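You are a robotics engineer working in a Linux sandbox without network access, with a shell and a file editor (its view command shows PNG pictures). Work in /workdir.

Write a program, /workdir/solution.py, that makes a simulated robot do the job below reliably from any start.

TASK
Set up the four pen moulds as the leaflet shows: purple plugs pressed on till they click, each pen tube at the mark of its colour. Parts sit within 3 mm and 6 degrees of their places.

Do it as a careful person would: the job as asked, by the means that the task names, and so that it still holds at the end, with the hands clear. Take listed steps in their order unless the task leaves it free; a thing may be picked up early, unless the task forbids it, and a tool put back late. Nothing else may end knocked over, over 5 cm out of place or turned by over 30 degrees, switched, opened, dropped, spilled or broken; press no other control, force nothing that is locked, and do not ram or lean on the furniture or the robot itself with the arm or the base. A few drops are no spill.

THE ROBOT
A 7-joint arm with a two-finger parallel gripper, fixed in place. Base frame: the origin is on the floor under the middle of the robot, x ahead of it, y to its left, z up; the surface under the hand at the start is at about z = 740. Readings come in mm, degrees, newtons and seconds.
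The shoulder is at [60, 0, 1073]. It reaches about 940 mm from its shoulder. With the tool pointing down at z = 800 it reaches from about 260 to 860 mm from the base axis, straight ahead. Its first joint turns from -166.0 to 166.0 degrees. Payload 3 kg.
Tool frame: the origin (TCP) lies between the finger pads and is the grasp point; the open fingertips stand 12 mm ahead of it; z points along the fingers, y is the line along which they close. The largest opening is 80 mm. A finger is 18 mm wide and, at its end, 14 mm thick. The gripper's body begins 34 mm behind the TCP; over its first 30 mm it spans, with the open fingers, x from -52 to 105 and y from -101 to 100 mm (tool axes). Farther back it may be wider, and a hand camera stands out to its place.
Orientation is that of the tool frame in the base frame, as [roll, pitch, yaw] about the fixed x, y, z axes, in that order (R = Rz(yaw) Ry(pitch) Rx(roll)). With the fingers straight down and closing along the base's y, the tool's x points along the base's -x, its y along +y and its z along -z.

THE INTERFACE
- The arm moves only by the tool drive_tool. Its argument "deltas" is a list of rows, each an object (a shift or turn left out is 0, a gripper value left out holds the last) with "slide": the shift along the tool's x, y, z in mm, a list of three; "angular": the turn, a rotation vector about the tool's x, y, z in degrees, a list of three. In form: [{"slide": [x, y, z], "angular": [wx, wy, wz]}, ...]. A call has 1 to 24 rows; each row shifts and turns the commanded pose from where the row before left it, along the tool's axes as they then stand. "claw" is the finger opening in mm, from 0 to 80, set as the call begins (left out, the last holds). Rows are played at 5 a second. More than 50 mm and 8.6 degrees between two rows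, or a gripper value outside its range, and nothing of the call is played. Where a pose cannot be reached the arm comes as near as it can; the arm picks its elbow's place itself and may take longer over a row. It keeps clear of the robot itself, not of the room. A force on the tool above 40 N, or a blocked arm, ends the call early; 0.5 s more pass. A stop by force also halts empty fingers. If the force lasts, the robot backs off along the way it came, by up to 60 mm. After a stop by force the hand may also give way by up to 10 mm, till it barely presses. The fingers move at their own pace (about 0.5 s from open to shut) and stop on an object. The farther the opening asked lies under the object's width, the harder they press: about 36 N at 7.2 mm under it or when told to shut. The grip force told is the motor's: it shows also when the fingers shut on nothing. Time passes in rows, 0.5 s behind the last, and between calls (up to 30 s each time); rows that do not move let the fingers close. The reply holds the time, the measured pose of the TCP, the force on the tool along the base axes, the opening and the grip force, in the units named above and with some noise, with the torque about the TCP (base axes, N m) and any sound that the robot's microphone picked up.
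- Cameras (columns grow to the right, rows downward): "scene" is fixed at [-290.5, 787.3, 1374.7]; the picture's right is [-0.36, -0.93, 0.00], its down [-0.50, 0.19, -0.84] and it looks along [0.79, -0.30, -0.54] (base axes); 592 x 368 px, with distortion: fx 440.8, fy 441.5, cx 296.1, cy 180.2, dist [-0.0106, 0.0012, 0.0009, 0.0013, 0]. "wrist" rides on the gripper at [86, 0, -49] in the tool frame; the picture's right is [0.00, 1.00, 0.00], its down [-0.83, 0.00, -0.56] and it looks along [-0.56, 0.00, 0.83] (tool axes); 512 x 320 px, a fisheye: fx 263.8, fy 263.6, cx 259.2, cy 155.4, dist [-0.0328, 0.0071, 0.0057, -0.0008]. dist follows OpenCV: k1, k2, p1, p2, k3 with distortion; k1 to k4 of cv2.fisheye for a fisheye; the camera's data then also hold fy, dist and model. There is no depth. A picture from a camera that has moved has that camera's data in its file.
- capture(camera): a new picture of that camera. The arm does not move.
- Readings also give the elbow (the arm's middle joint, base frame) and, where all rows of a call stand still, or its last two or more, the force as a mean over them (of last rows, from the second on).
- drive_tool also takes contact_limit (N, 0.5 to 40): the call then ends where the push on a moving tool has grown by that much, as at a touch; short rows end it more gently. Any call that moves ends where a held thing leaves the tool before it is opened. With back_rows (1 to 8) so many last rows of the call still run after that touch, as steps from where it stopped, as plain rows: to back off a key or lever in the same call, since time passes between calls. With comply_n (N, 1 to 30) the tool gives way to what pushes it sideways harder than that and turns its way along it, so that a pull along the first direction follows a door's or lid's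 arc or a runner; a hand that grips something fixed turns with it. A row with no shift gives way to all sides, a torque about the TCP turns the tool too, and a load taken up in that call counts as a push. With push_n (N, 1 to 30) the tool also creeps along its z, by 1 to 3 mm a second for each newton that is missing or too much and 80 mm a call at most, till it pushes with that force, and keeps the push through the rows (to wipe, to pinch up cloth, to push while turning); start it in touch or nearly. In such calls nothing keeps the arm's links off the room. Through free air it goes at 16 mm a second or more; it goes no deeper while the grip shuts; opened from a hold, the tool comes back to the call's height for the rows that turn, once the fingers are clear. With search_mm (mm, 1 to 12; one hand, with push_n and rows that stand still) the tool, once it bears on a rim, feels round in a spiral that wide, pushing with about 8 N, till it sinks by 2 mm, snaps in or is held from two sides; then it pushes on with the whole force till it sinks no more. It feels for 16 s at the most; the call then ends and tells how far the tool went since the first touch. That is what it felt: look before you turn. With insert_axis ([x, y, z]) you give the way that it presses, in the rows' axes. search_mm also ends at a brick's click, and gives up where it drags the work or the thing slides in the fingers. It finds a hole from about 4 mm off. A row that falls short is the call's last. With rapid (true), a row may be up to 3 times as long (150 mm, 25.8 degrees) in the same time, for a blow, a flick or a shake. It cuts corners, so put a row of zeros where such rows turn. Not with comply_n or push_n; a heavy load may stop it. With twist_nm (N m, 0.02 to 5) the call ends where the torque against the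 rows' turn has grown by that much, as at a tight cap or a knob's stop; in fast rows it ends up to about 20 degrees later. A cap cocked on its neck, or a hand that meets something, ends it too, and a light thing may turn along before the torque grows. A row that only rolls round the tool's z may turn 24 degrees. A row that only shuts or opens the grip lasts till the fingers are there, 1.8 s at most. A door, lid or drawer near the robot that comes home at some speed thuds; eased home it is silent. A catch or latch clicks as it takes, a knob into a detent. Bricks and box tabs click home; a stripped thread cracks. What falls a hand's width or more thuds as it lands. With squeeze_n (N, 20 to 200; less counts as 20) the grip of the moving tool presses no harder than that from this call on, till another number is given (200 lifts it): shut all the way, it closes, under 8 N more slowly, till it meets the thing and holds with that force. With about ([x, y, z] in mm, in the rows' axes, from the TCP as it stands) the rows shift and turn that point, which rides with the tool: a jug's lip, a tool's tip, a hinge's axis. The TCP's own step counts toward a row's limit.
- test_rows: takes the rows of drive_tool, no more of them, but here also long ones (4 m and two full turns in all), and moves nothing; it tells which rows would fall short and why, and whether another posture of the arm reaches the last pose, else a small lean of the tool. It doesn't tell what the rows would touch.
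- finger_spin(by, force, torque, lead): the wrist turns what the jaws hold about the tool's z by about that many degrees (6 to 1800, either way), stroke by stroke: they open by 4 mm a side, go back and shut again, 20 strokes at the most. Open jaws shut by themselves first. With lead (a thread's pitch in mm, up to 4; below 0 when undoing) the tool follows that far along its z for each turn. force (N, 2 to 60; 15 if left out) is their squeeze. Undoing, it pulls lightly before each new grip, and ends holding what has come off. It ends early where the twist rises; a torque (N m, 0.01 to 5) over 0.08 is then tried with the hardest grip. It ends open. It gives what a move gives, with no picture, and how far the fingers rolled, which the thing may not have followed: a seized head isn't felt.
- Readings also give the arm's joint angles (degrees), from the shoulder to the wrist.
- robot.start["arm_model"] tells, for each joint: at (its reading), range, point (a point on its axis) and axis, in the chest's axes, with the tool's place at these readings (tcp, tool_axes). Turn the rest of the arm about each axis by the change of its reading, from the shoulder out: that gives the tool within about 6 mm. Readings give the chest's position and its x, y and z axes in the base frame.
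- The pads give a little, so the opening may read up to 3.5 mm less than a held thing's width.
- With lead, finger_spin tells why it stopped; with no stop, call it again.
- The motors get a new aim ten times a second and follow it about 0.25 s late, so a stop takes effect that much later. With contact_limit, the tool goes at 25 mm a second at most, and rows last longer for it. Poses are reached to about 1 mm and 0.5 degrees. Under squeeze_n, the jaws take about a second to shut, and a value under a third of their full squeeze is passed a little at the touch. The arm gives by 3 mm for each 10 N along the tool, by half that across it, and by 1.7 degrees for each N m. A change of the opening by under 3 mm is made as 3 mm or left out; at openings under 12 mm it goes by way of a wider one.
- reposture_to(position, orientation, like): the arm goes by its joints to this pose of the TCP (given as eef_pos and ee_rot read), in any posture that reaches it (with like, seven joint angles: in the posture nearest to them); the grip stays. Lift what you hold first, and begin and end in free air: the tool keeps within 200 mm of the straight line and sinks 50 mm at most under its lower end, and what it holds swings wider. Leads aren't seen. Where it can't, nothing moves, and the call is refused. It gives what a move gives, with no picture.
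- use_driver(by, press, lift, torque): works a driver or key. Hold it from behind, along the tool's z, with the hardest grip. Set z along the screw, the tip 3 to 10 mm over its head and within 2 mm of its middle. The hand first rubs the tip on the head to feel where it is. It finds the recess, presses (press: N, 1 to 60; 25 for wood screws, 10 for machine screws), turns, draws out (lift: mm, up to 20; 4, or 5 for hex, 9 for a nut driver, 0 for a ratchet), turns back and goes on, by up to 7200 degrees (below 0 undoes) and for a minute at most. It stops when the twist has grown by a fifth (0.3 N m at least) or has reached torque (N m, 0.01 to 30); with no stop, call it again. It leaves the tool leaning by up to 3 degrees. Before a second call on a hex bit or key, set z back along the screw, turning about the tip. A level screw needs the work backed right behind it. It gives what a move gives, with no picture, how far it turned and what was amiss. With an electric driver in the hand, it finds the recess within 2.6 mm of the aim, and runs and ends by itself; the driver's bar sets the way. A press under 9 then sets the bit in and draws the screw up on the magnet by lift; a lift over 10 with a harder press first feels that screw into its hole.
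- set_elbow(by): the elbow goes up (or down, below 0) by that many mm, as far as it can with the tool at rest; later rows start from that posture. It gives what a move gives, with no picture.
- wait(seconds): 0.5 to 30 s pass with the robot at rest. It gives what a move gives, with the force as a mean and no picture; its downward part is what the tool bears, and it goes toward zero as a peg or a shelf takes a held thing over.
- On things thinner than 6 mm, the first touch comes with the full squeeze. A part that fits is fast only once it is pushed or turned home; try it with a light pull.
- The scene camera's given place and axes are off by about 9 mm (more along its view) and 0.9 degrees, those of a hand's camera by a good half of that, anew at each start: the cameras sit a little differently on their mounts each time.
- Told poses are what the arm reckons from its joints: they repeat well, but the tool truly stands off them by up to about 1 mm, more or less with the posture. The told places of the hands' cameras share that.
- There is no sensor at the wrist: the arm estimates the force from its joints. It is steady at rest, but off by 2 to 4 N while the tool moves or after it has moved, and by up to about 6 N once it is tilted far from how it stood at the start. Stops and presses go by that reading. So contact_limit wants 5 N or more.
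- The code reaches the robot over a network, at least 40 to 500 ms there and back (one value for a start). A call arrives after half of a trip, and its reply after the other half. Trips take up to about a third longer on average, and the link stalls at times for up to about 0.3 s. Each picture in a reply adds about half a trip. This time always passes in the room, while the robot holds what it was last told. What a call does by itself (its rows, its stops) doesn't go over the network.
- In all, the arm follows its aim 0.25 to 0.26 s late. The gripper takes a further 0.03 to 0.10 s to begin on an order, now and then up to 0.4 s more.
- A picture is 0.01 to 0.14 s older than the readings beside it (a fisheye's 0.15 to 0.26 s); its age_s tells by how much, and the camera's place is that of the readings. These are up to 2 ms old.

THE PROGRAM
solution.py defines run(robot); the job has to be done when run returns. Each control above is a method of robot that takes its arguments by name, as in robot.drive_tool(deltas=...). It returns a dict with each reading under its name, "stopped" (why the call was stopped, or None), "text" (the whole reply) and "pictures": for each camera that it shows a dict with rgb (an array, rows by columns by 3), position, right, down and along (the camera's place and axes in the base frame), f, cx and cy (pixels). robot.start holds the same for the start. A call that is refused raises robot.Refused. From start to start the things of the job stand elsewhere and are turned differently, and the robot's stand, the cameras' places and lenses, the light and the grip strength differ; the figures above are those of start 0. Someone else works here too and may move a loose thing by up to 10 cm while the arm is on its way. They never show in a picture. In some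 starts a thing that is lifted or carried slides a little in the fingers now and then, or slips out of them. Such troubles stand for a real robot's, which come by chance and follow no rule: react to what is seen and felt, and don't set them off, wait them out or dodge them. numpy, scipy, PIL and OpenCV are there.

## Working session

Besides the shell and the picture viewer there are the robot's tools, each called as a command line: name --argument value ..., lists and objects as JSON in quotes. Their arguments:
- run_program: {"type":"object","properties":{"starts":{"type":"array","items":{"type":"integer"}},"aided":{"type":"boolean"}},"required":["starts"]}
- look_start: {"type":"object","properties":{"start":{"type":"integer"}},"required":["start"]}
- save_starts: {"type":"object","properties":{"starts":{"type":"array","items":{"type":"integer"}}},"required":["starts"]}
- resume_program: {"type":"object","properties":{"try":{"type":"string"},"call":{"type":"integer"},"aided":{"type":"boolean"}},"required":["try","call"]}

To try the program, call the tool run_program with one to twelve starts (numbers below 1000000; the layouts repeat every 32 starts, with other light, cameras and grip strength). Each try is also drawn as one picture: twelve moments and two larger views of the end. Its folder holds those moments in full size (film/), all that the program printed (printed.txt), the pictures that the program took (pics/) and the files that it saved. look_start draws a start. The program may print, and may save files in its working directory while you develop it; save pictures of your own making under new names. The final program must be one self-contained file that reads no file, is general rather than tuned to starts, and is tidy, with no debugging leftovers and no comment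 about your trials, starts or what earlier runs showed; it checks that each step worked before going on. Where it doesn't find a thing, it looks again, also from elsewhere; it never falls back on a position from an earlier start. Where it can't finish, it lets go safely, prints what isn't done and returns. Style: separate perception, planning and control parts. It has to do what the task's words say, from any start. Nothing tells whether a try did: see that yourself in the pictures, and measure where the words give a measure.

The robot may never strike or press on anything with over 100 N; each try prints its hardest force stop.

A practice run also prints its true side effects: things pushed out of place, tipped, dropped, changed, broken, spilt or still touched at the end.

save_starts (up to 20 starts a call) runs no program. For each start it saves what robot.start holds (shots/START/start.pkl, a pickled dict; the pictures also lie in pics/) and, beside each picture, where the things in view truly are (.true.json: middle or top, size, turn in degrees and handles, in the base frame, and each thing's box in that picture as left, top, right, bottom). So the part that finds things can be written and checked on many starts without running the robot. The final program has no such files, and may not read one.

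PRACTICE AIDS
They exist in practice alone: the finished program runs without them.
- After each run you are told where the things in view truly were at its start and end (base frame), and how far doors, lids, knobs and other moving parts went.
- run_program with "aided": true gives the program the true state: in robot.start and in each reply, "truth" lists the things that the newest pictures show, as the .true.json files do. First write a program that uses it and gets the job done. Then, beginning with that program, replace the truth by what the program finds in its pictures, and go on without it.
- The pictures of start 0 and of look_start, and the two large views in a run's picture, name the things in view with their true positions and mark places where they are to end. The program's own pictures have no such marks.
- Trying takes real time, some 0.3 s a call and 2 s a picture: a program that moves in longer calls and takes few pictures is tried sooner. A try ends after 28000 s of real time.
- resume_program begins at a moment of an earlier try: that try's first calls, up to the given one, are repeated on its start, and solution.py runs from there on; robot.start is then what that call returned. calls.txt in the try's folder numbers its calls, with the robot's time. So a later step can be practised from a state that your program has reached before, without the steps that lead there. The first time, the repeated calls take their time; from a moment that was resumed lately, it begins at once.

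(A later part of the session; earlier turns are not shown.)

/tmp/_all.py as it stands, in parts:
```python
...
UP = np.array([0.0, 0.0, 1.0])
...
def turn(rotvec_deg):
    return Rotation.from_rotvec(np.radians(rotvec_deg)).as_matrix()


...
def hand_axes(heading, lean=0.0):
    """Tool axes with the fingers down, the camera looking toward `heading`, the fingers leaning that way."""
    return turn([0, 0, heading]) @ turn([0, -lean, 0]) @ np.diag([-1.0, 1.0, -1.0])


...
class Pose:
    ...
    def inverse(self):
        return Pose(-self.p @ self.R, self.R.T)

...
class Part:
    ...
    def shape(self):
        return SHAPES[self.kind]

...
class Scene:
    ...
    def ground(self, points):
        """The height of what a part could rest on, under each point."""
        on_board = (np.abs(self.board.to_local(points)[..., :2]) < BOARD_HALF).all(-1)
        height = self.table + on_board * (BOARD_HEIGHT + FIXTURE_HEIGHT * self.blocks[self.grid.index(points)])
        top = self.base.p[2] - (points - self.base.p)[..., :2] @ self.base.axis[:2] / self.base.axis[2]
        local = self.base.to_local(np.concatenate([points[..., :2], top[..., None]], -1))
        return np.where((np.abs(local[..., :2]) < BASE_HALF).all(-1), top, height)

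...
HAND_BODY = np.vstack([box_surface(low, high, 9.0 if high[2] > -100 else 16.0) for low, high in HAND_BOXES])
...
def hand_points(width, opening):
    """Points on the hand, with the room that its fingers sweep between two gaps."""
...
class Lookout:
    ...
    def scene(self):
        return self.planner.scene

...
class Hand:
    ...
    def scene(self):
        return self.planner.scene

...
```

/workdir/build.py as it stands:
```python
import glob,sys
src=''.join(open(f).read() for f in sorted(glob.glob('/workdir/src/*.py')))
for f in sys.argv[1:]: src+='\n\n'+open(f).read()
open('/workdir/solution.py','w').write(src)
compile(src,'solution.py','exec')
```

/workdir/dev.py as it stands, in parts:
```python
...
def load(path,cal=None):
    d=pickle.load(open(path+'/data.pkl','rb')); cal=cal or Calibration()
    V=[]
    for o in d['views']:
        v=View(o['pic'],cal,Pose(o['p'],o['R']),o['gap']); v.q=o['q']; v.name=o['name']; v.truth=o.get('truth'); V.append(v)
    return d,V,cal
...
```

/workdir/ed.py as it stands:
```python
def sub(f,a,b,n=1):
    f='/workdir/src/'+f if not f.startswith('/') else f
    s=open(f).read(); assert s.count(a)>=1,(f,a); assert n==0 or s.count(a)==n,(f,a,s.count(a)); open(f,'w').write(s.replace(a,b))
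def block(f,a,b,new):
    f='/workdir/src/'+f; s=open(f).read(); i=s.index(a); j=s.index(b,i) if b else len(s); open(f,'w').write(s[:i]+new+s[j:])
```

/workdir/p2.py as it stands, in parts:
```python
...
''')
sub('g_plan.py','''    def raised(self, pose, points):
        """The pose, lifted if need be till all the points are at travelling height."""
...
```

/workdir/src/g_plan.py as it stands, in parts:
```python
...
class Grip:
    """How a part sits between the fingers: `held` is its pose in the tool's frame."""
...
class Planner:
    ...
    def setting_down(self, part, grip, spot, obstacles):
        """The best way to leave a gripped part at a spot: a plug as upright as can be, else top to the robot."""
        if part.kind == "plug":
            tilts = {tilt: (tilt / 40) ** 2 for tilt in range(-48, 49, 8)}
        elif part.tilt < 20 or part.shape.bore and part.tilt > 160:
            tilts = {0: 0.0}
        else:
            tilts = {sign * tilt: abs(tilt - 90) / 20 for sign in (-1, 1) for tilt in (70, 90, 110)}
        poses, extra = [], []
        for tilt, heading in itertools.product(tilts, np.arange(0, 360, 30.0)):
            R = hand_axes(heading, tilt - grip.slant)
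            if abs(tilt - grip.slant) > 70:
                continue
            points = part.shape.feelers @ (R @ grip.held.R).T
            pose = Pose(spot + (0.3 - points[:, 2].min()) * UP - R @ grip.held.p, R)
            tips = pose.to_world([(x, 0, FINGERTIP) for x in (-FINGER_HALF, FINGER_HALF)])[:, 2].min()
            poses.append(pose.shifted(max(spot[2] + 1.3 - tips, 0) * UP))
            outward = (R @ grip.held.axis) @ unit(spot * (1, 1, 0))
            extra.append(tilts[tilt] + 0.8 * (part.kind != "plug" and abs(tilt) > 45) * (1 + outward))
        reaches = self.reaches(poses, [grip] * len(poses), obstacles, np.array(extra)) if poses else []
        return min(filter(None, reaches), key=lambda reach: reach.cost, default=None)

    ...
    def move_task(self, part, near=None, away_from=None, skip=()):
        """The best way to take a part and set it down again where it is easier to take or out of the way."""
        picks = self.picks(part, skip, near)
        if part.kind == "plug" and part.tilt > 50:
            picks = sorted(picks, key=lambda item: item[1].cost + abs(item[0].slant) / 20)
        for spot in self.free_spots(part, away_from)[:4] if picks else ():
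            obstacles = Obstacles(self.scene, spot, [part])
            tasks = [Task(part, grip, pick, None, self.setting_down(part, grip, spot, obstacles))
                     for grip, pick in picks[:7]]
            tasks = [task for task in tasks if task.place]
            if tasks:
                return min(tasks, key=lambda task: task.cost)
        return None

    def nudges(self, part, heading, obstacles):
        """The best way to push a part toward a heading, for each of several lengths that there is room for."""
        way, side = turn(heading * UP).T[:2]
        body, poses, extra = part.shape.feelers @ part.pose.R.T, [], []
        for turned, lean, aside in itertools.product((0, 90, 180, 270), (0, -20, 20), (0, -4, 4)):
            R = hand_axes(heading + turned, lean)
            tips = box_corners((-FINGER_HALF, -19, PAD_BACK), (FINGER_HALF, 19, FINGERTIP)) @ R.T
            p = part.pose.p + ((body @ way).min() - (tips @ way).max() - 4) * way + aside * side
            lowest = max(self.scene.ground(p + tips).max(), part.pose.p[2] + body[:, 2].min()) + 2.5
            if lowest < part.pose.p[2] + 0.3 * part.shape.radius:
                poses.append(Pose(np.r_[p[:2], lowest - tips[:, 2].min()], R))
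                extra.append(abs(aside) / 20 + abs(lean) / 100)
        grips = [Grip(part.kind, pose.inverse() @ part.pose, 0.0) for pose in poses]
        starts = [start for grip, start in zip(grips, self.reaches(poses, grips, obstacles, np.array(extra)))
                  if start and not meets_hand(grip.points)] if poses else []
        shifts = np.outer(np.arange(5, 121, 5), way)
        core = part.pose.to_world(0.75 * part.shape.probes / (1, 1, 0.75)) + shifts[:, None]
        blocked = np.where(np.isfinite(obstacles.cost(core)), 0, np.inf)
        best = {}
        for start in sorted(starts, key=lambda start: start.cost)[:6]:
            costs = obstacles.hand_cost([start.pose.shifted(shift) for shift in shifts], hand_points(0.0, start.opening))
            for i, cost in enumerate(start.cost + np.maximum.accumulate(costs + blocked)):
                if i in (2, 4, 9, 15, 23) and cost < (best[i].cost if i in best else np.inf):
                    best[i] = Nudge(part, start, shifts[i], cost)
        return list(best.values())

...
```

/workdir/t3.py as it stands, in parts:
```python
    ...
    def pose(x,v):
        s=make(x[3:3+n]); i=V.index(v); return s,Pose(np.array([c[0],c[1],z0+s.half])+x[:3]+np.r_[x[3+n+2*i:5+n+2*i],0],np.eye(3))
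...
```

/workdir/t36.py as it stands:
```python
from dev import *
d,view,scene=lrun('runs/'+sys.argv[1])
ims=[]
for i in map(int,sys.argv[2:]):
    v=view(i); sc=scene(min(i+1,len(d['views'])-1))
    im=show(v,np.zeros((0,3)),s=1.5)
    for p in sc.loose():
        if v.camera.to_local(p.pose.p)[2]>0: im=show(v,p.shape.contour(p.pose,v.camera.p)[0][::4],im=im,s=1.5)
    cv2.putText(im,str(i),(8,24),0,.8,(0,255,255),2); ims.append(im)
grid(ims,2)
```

View /workdir/v/a.png

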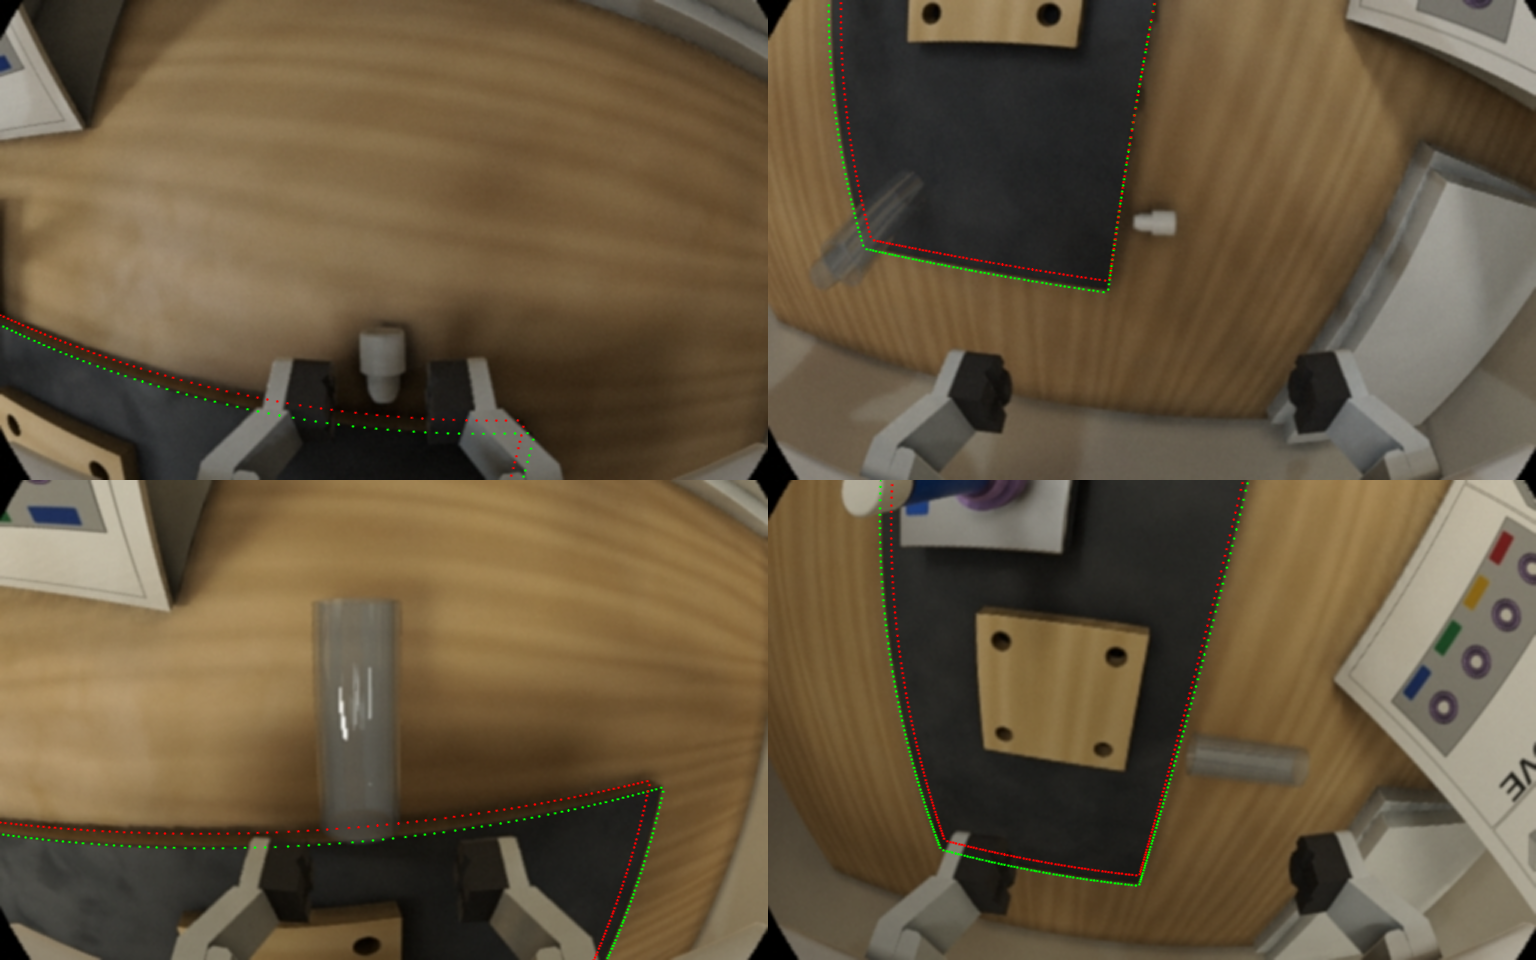

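```bash
cd /workdir; python3 t36.py 020_start2 100 101 102 95 96 94; python3 - <<'E'
import json,glob
for f in sorted(glob.glob('shots/2/pics/*.true.json'))[:1]:
    for t in json.load(open(f)) if isinstance(json.load(open(f)),list) else json.load(open(f)).get('things',[]): print({k:t[k] for k in t if k not in('box',)})
E
```

```text
{'name': 'pen mould base', 'centre': [555.0, -35.0, 765.0], 'size': [260.0, 90.0, 30.0], 'yaw': 6.0, 'tilt': 0, 'foot_top_z': [750.0, 780.0]}
{'name': 'pen tube', 'centre': [560.0, 308.0, 782.0], 'size': [16.0, 16.0, 60.0], 'yaw': 77.0, 'tilt': 0, 'foot_top_z': [752.0, 812.0]}
{'name': 'top stopper', 'centre': [679.0, -372.0, 747.0], 'size': [15.0, 15.0, 25.0], 'yaw': 84.0, 'tilt': 91, 'foot_top_z': [737.0, 758.0]}
{'name': 'clear sleeve', 'centre': [477.0, -377.0, 792.0], 'size': [30.0, 30.0, 80.0], 'yaw': 179.0, 'tilt': 0, 'foot_top_z': [752.0, 832.0]}
{'name': 'pen tube', 'centre': [530.0, 408.0, 748.0], 'size': [16.0, 16.0, 60.0], 'yaw': 179.0, 'tilt': 90, 'foot_top_z': [736.0, 759.0]}
{'name': 'top stopper', 'centre': [616.0, -403.0, 764.0], 'size': [15.0, 15.0, 25.0], 'yaw': -17.0, 'tilt': 0, 'foot_top_z': [752.0, 777.0]}
{'name': 'clear sleeve', 'centre': [514.0, -433.0, 792.0], 'size': [30.0, 30.0, 80.0], 'yaw': -33.0, 'tilt': 0, 'foot_top_z': [752.0, 832.0]}
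{'name': 'pen tube', 'centre': [632.0, 278.0, 782.0], 'size': [16.0, 16.0, 60.0], 'yaw': 37.0, 'tilt': 0, 'foot_top_z': [752.0, 812.0]}
{'name': 'top stopper', 'centre': [706.0, -260.0, 752.0], 'size': [15.0, 15.0, 25.0], 'yaw': 27.0, 'tilt': 0, 'foot_top_z': [740.0, 765.0]}
{'name': 'clear sleeve', 'centre': [548.0, -167.0, 792.0], 'size': [30.0, 30.0, 80.0], 'yaw': 147.0, 'tilt': 0, 'foot_top_z': [752.0, 832.0]}
{'name': 'pen tube', 'centre': [522.0, 280.0, 782.0], 'size': [16.0, 16.0, 60.0], 'yaw': -45.0, 'tilt': 0, 'foot_top_z': [752.0, 812.0]}
{'name': 'top stopper', 'centre': [432.0, -206.0, 748.0], 'size': [15.0, 15.0, 25.0], 'yaw': 91.0, 'tilt': 91, 'foot_top_z': [738.0, 757.0]}
{'name': 'clear sleeve', 'centre': [746.0, -455.0, 755.0], 'size': [30.0, 30.0, 80.0], 'yaw': -136.0, 'tilt': 90, 'foot_top_z': [734.0, 775.0]}
{'name': 'foot plug', 'centre': [481.0, 232.0, 769.0], 'size': [34.0, 34.0, 34.0], 'yaw': -90.0, 'tilt': 0, 'foot_top_z': [752.0, 786.0]}
{'name': 'foot plug', 'centre': [500.0, 153.0, 769.0], 'size': [34.0, 34.0, 34.0], 'yaw': -52.0, 'tilt': 0, 'foot_top_z': [752.0, 786.0]}
{'name': 'foot plug', 'centre': [588.0, 211.0, 769.0], 'size': [34.0, 34.0, 34.0], 'yaw': -174.0, 'tilt': 0, 'foot_top_z': [752.0, 786.0]}
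```

View /workdir/v/a.png

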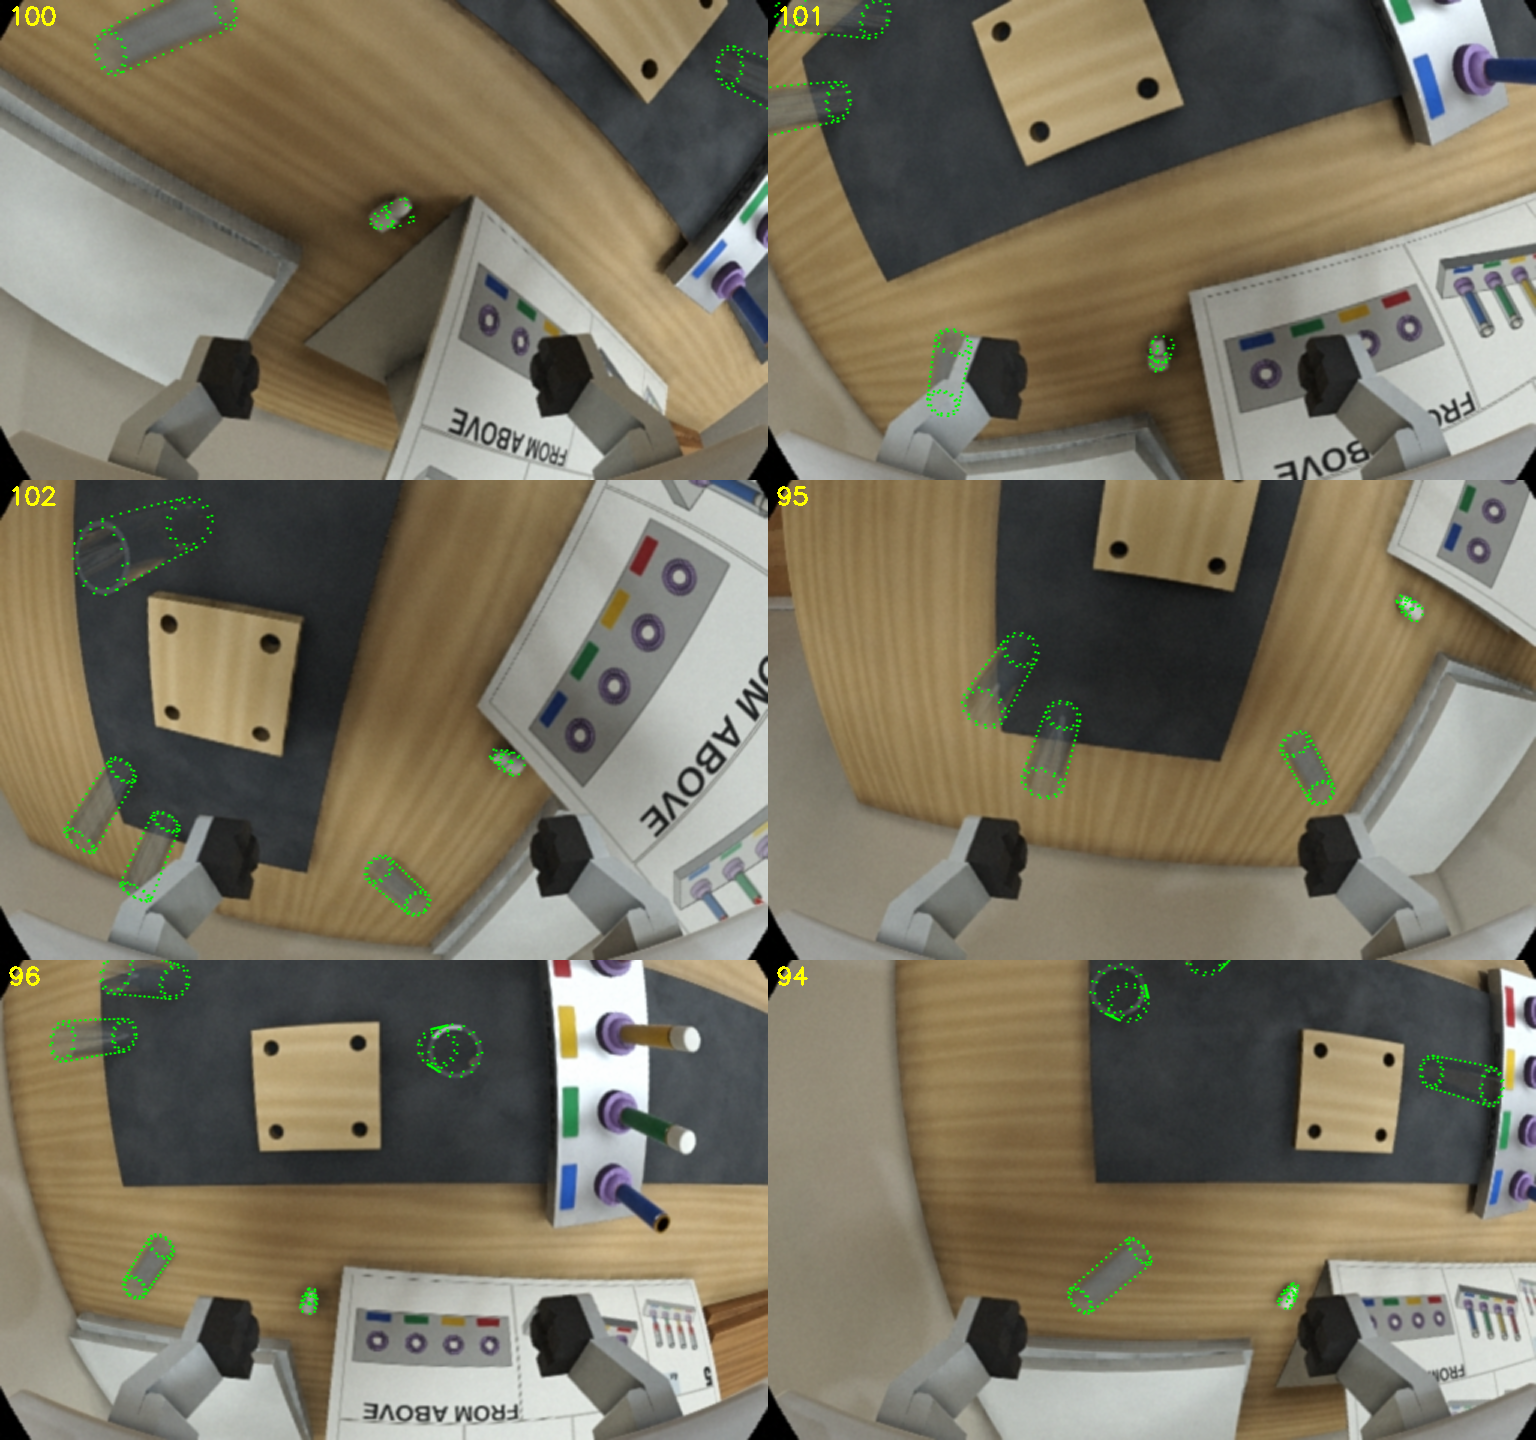

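```bash
cd /workdir; cat > p3.py <<'E'
from ed import *
sub('g_plan.py','''            tilts = {sign * tilt: abs(tilt - 90) / 20 for sign in (-1, 1) for tilt in (70, 90, 110)}
        poses, extra = [], []
        for tilt, heading in itertools.product(tilts, np.arange(0, 360, 30.0)):
            R = hand_axes(heading, tilt - grip.slant)
            if abs(tilt - grip.slant) > 70:
                continue
''','''            tilts = {sign * tilt: abs(tilt - 90) / 20 for sign in (-1, 1) for tilt in (70, 90, 110, 125)}
        tilts = {part.tilt: 5.0, -part.tilt: 5.0, **tilts}
        poses, extra = [], []
        for tilt, heading in itertools.product(tilts, np.arange(0, 360, 30.0)):
            lean = (tilt - grip.slant + 180) % 360 - 180
            if abs(lean) > 70:
                continue
            R = hand_axes(heading, lean)
''')
sub('g_plan.py','''        if part.kind == "plug" and part.tilt > 50:
            picks''','''        if part.tilt > 100 and not part.shape.bore:
            picks''')
block('g_plan.py','    def nudges(self, part, heading, obstacles):','        grips = [Grip(part.kind, pose.inverse()','''    def nudges(self, part, heading, obstacles):
        """The best way to push a part toward a heading, for each of several lengths that there is room for."""
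        way, side = turn(heading * UP).T[:2]
        body, poses, extra = part.shape.feelers @ part.pose.R.T, [], []
        fingers = hand_points(0.0, 10.0)[:-len(HAND_BODY)]
        for turned, lean, aside in itertools.product(range(0, 360, 30), (0, -20, 20, -40, 40, 55), (0, -4, 4)):
            R = hand_axes(heading + turned, lean)
            tips = fingers @ R.T
            tips = tips[tips[:, 2] < tips[:, 2].min() + np.ptp(body[:, 2])]
            low = tips[tips[:, 2] < tips[:, 2].min() + part.shape.radius]
            front = low[low @ way > (low @ way).max() - 3].mean(0)
            p = part.pose.p + ((body @ way).min() - (tips @ way).max() - 4) * way + (aside - front @ side) * side
            lowest = max(self.scene.ground(p + low).max(), part.pose.p[2] + body[:, 2].min()) + 2.5
            if lowest < part.pose.p[2] + 0.3 * part.shape.radius:
                poses.append(Pose(np.r_[p[:2], lowest - tips[:, 2].min()], R))
                extra.append(abs(aside) / 20 + abs(lean) / 100 + 0.4 * bool(turned % 90))
''')
E
python3 p3.py; (python3 t38.py "[4,12,28,41,44,64,78,42,147]" > /tmp/a.txt &  python3 t38.py "[14,9,130,134,83,86,109,137,140]" > /tmp/b.txt; wait); cat /tmp/a.txt /tmp/b.txt
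```

```text
4 start7 stopper 3 tilt 180 base xy [-168.   32.] z-18 hd -173 r397 move mount1.3 3s
12 start6 stopper 1 tilt 180 base xy [  68. -116.] z-9 hd -162 r675 move mount1.3 3s
28 start4 stopper 3 tilt 180 base xy [150. 135.] z-21 hd 88 r481 move mount1.2 3s
41 start11 stopper 3 tilt 180 base xy [131. 105.] z-17 hd 5 r432 move mount1.3 3s
44 start30 stopper 0 tilt 180 base xy [ 186. -102.] z-18 hd -160 r743 move mount1.2 3s
64 start4 stopper 3 tilt 180 base xy [-73. 108.] z-9 hd 88 r705 move mount1.2 3s
78 start0 stopper 1 tilt 180 base xy [-48. -53.] z-9 hd 33 r750 nudge120 move mount1.2 10s
42 start0 plug 3 tilt 120 base xy [  79. -122.] z-9 hd 101 r677 move move mount0.1 3s
147 start6 plug 3 tilt 120 base xy [20. 83.] z-10 hd 17 r654 unblock move move mount0.1 5s
14 start11 plug 3 tilt 120 base xy [105.  65.] z-18 hd -12 r466 NONE 3s
9 start3 tube 3 tilt 90 base xy [41. 85.] z-19 hd -25 r504 nudge50 mount0.9 9s
130 start7 stopper 1 tilt 91 base xy [-38.  76.] z-25 hd 84 r494 nudge14 NONE 5s
134 start30 sleeve 3 tilt 90 base xy [17. 84.] z-9 hd 157 r601 nudge49 mount1.0 11s
83 start5 stopper 1 tilt 91 base xy [-4. 19.] z8 hd -72 r646 NONE 3s
86 start11 sleeve 2 tilt 90 base xy [ 46. -38.] z15 hd -147 r554 NONE 4s
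109 start4 stopper 2 tilt 91 base xy [-67.  30.] z8 hd 65 r719 NONE 3s
137 start5 tube 3 tilt 90 base xy [-29.  38.] z8 hd 172 r657 NONE 3s
140 start11 stopper 2 tilt 91 base xy [-111.   32.] z8 hd 44 r683 nudge80 mount1.9 6s
```

```bash
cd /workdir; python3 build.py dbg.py
```

```text
(no output)
```

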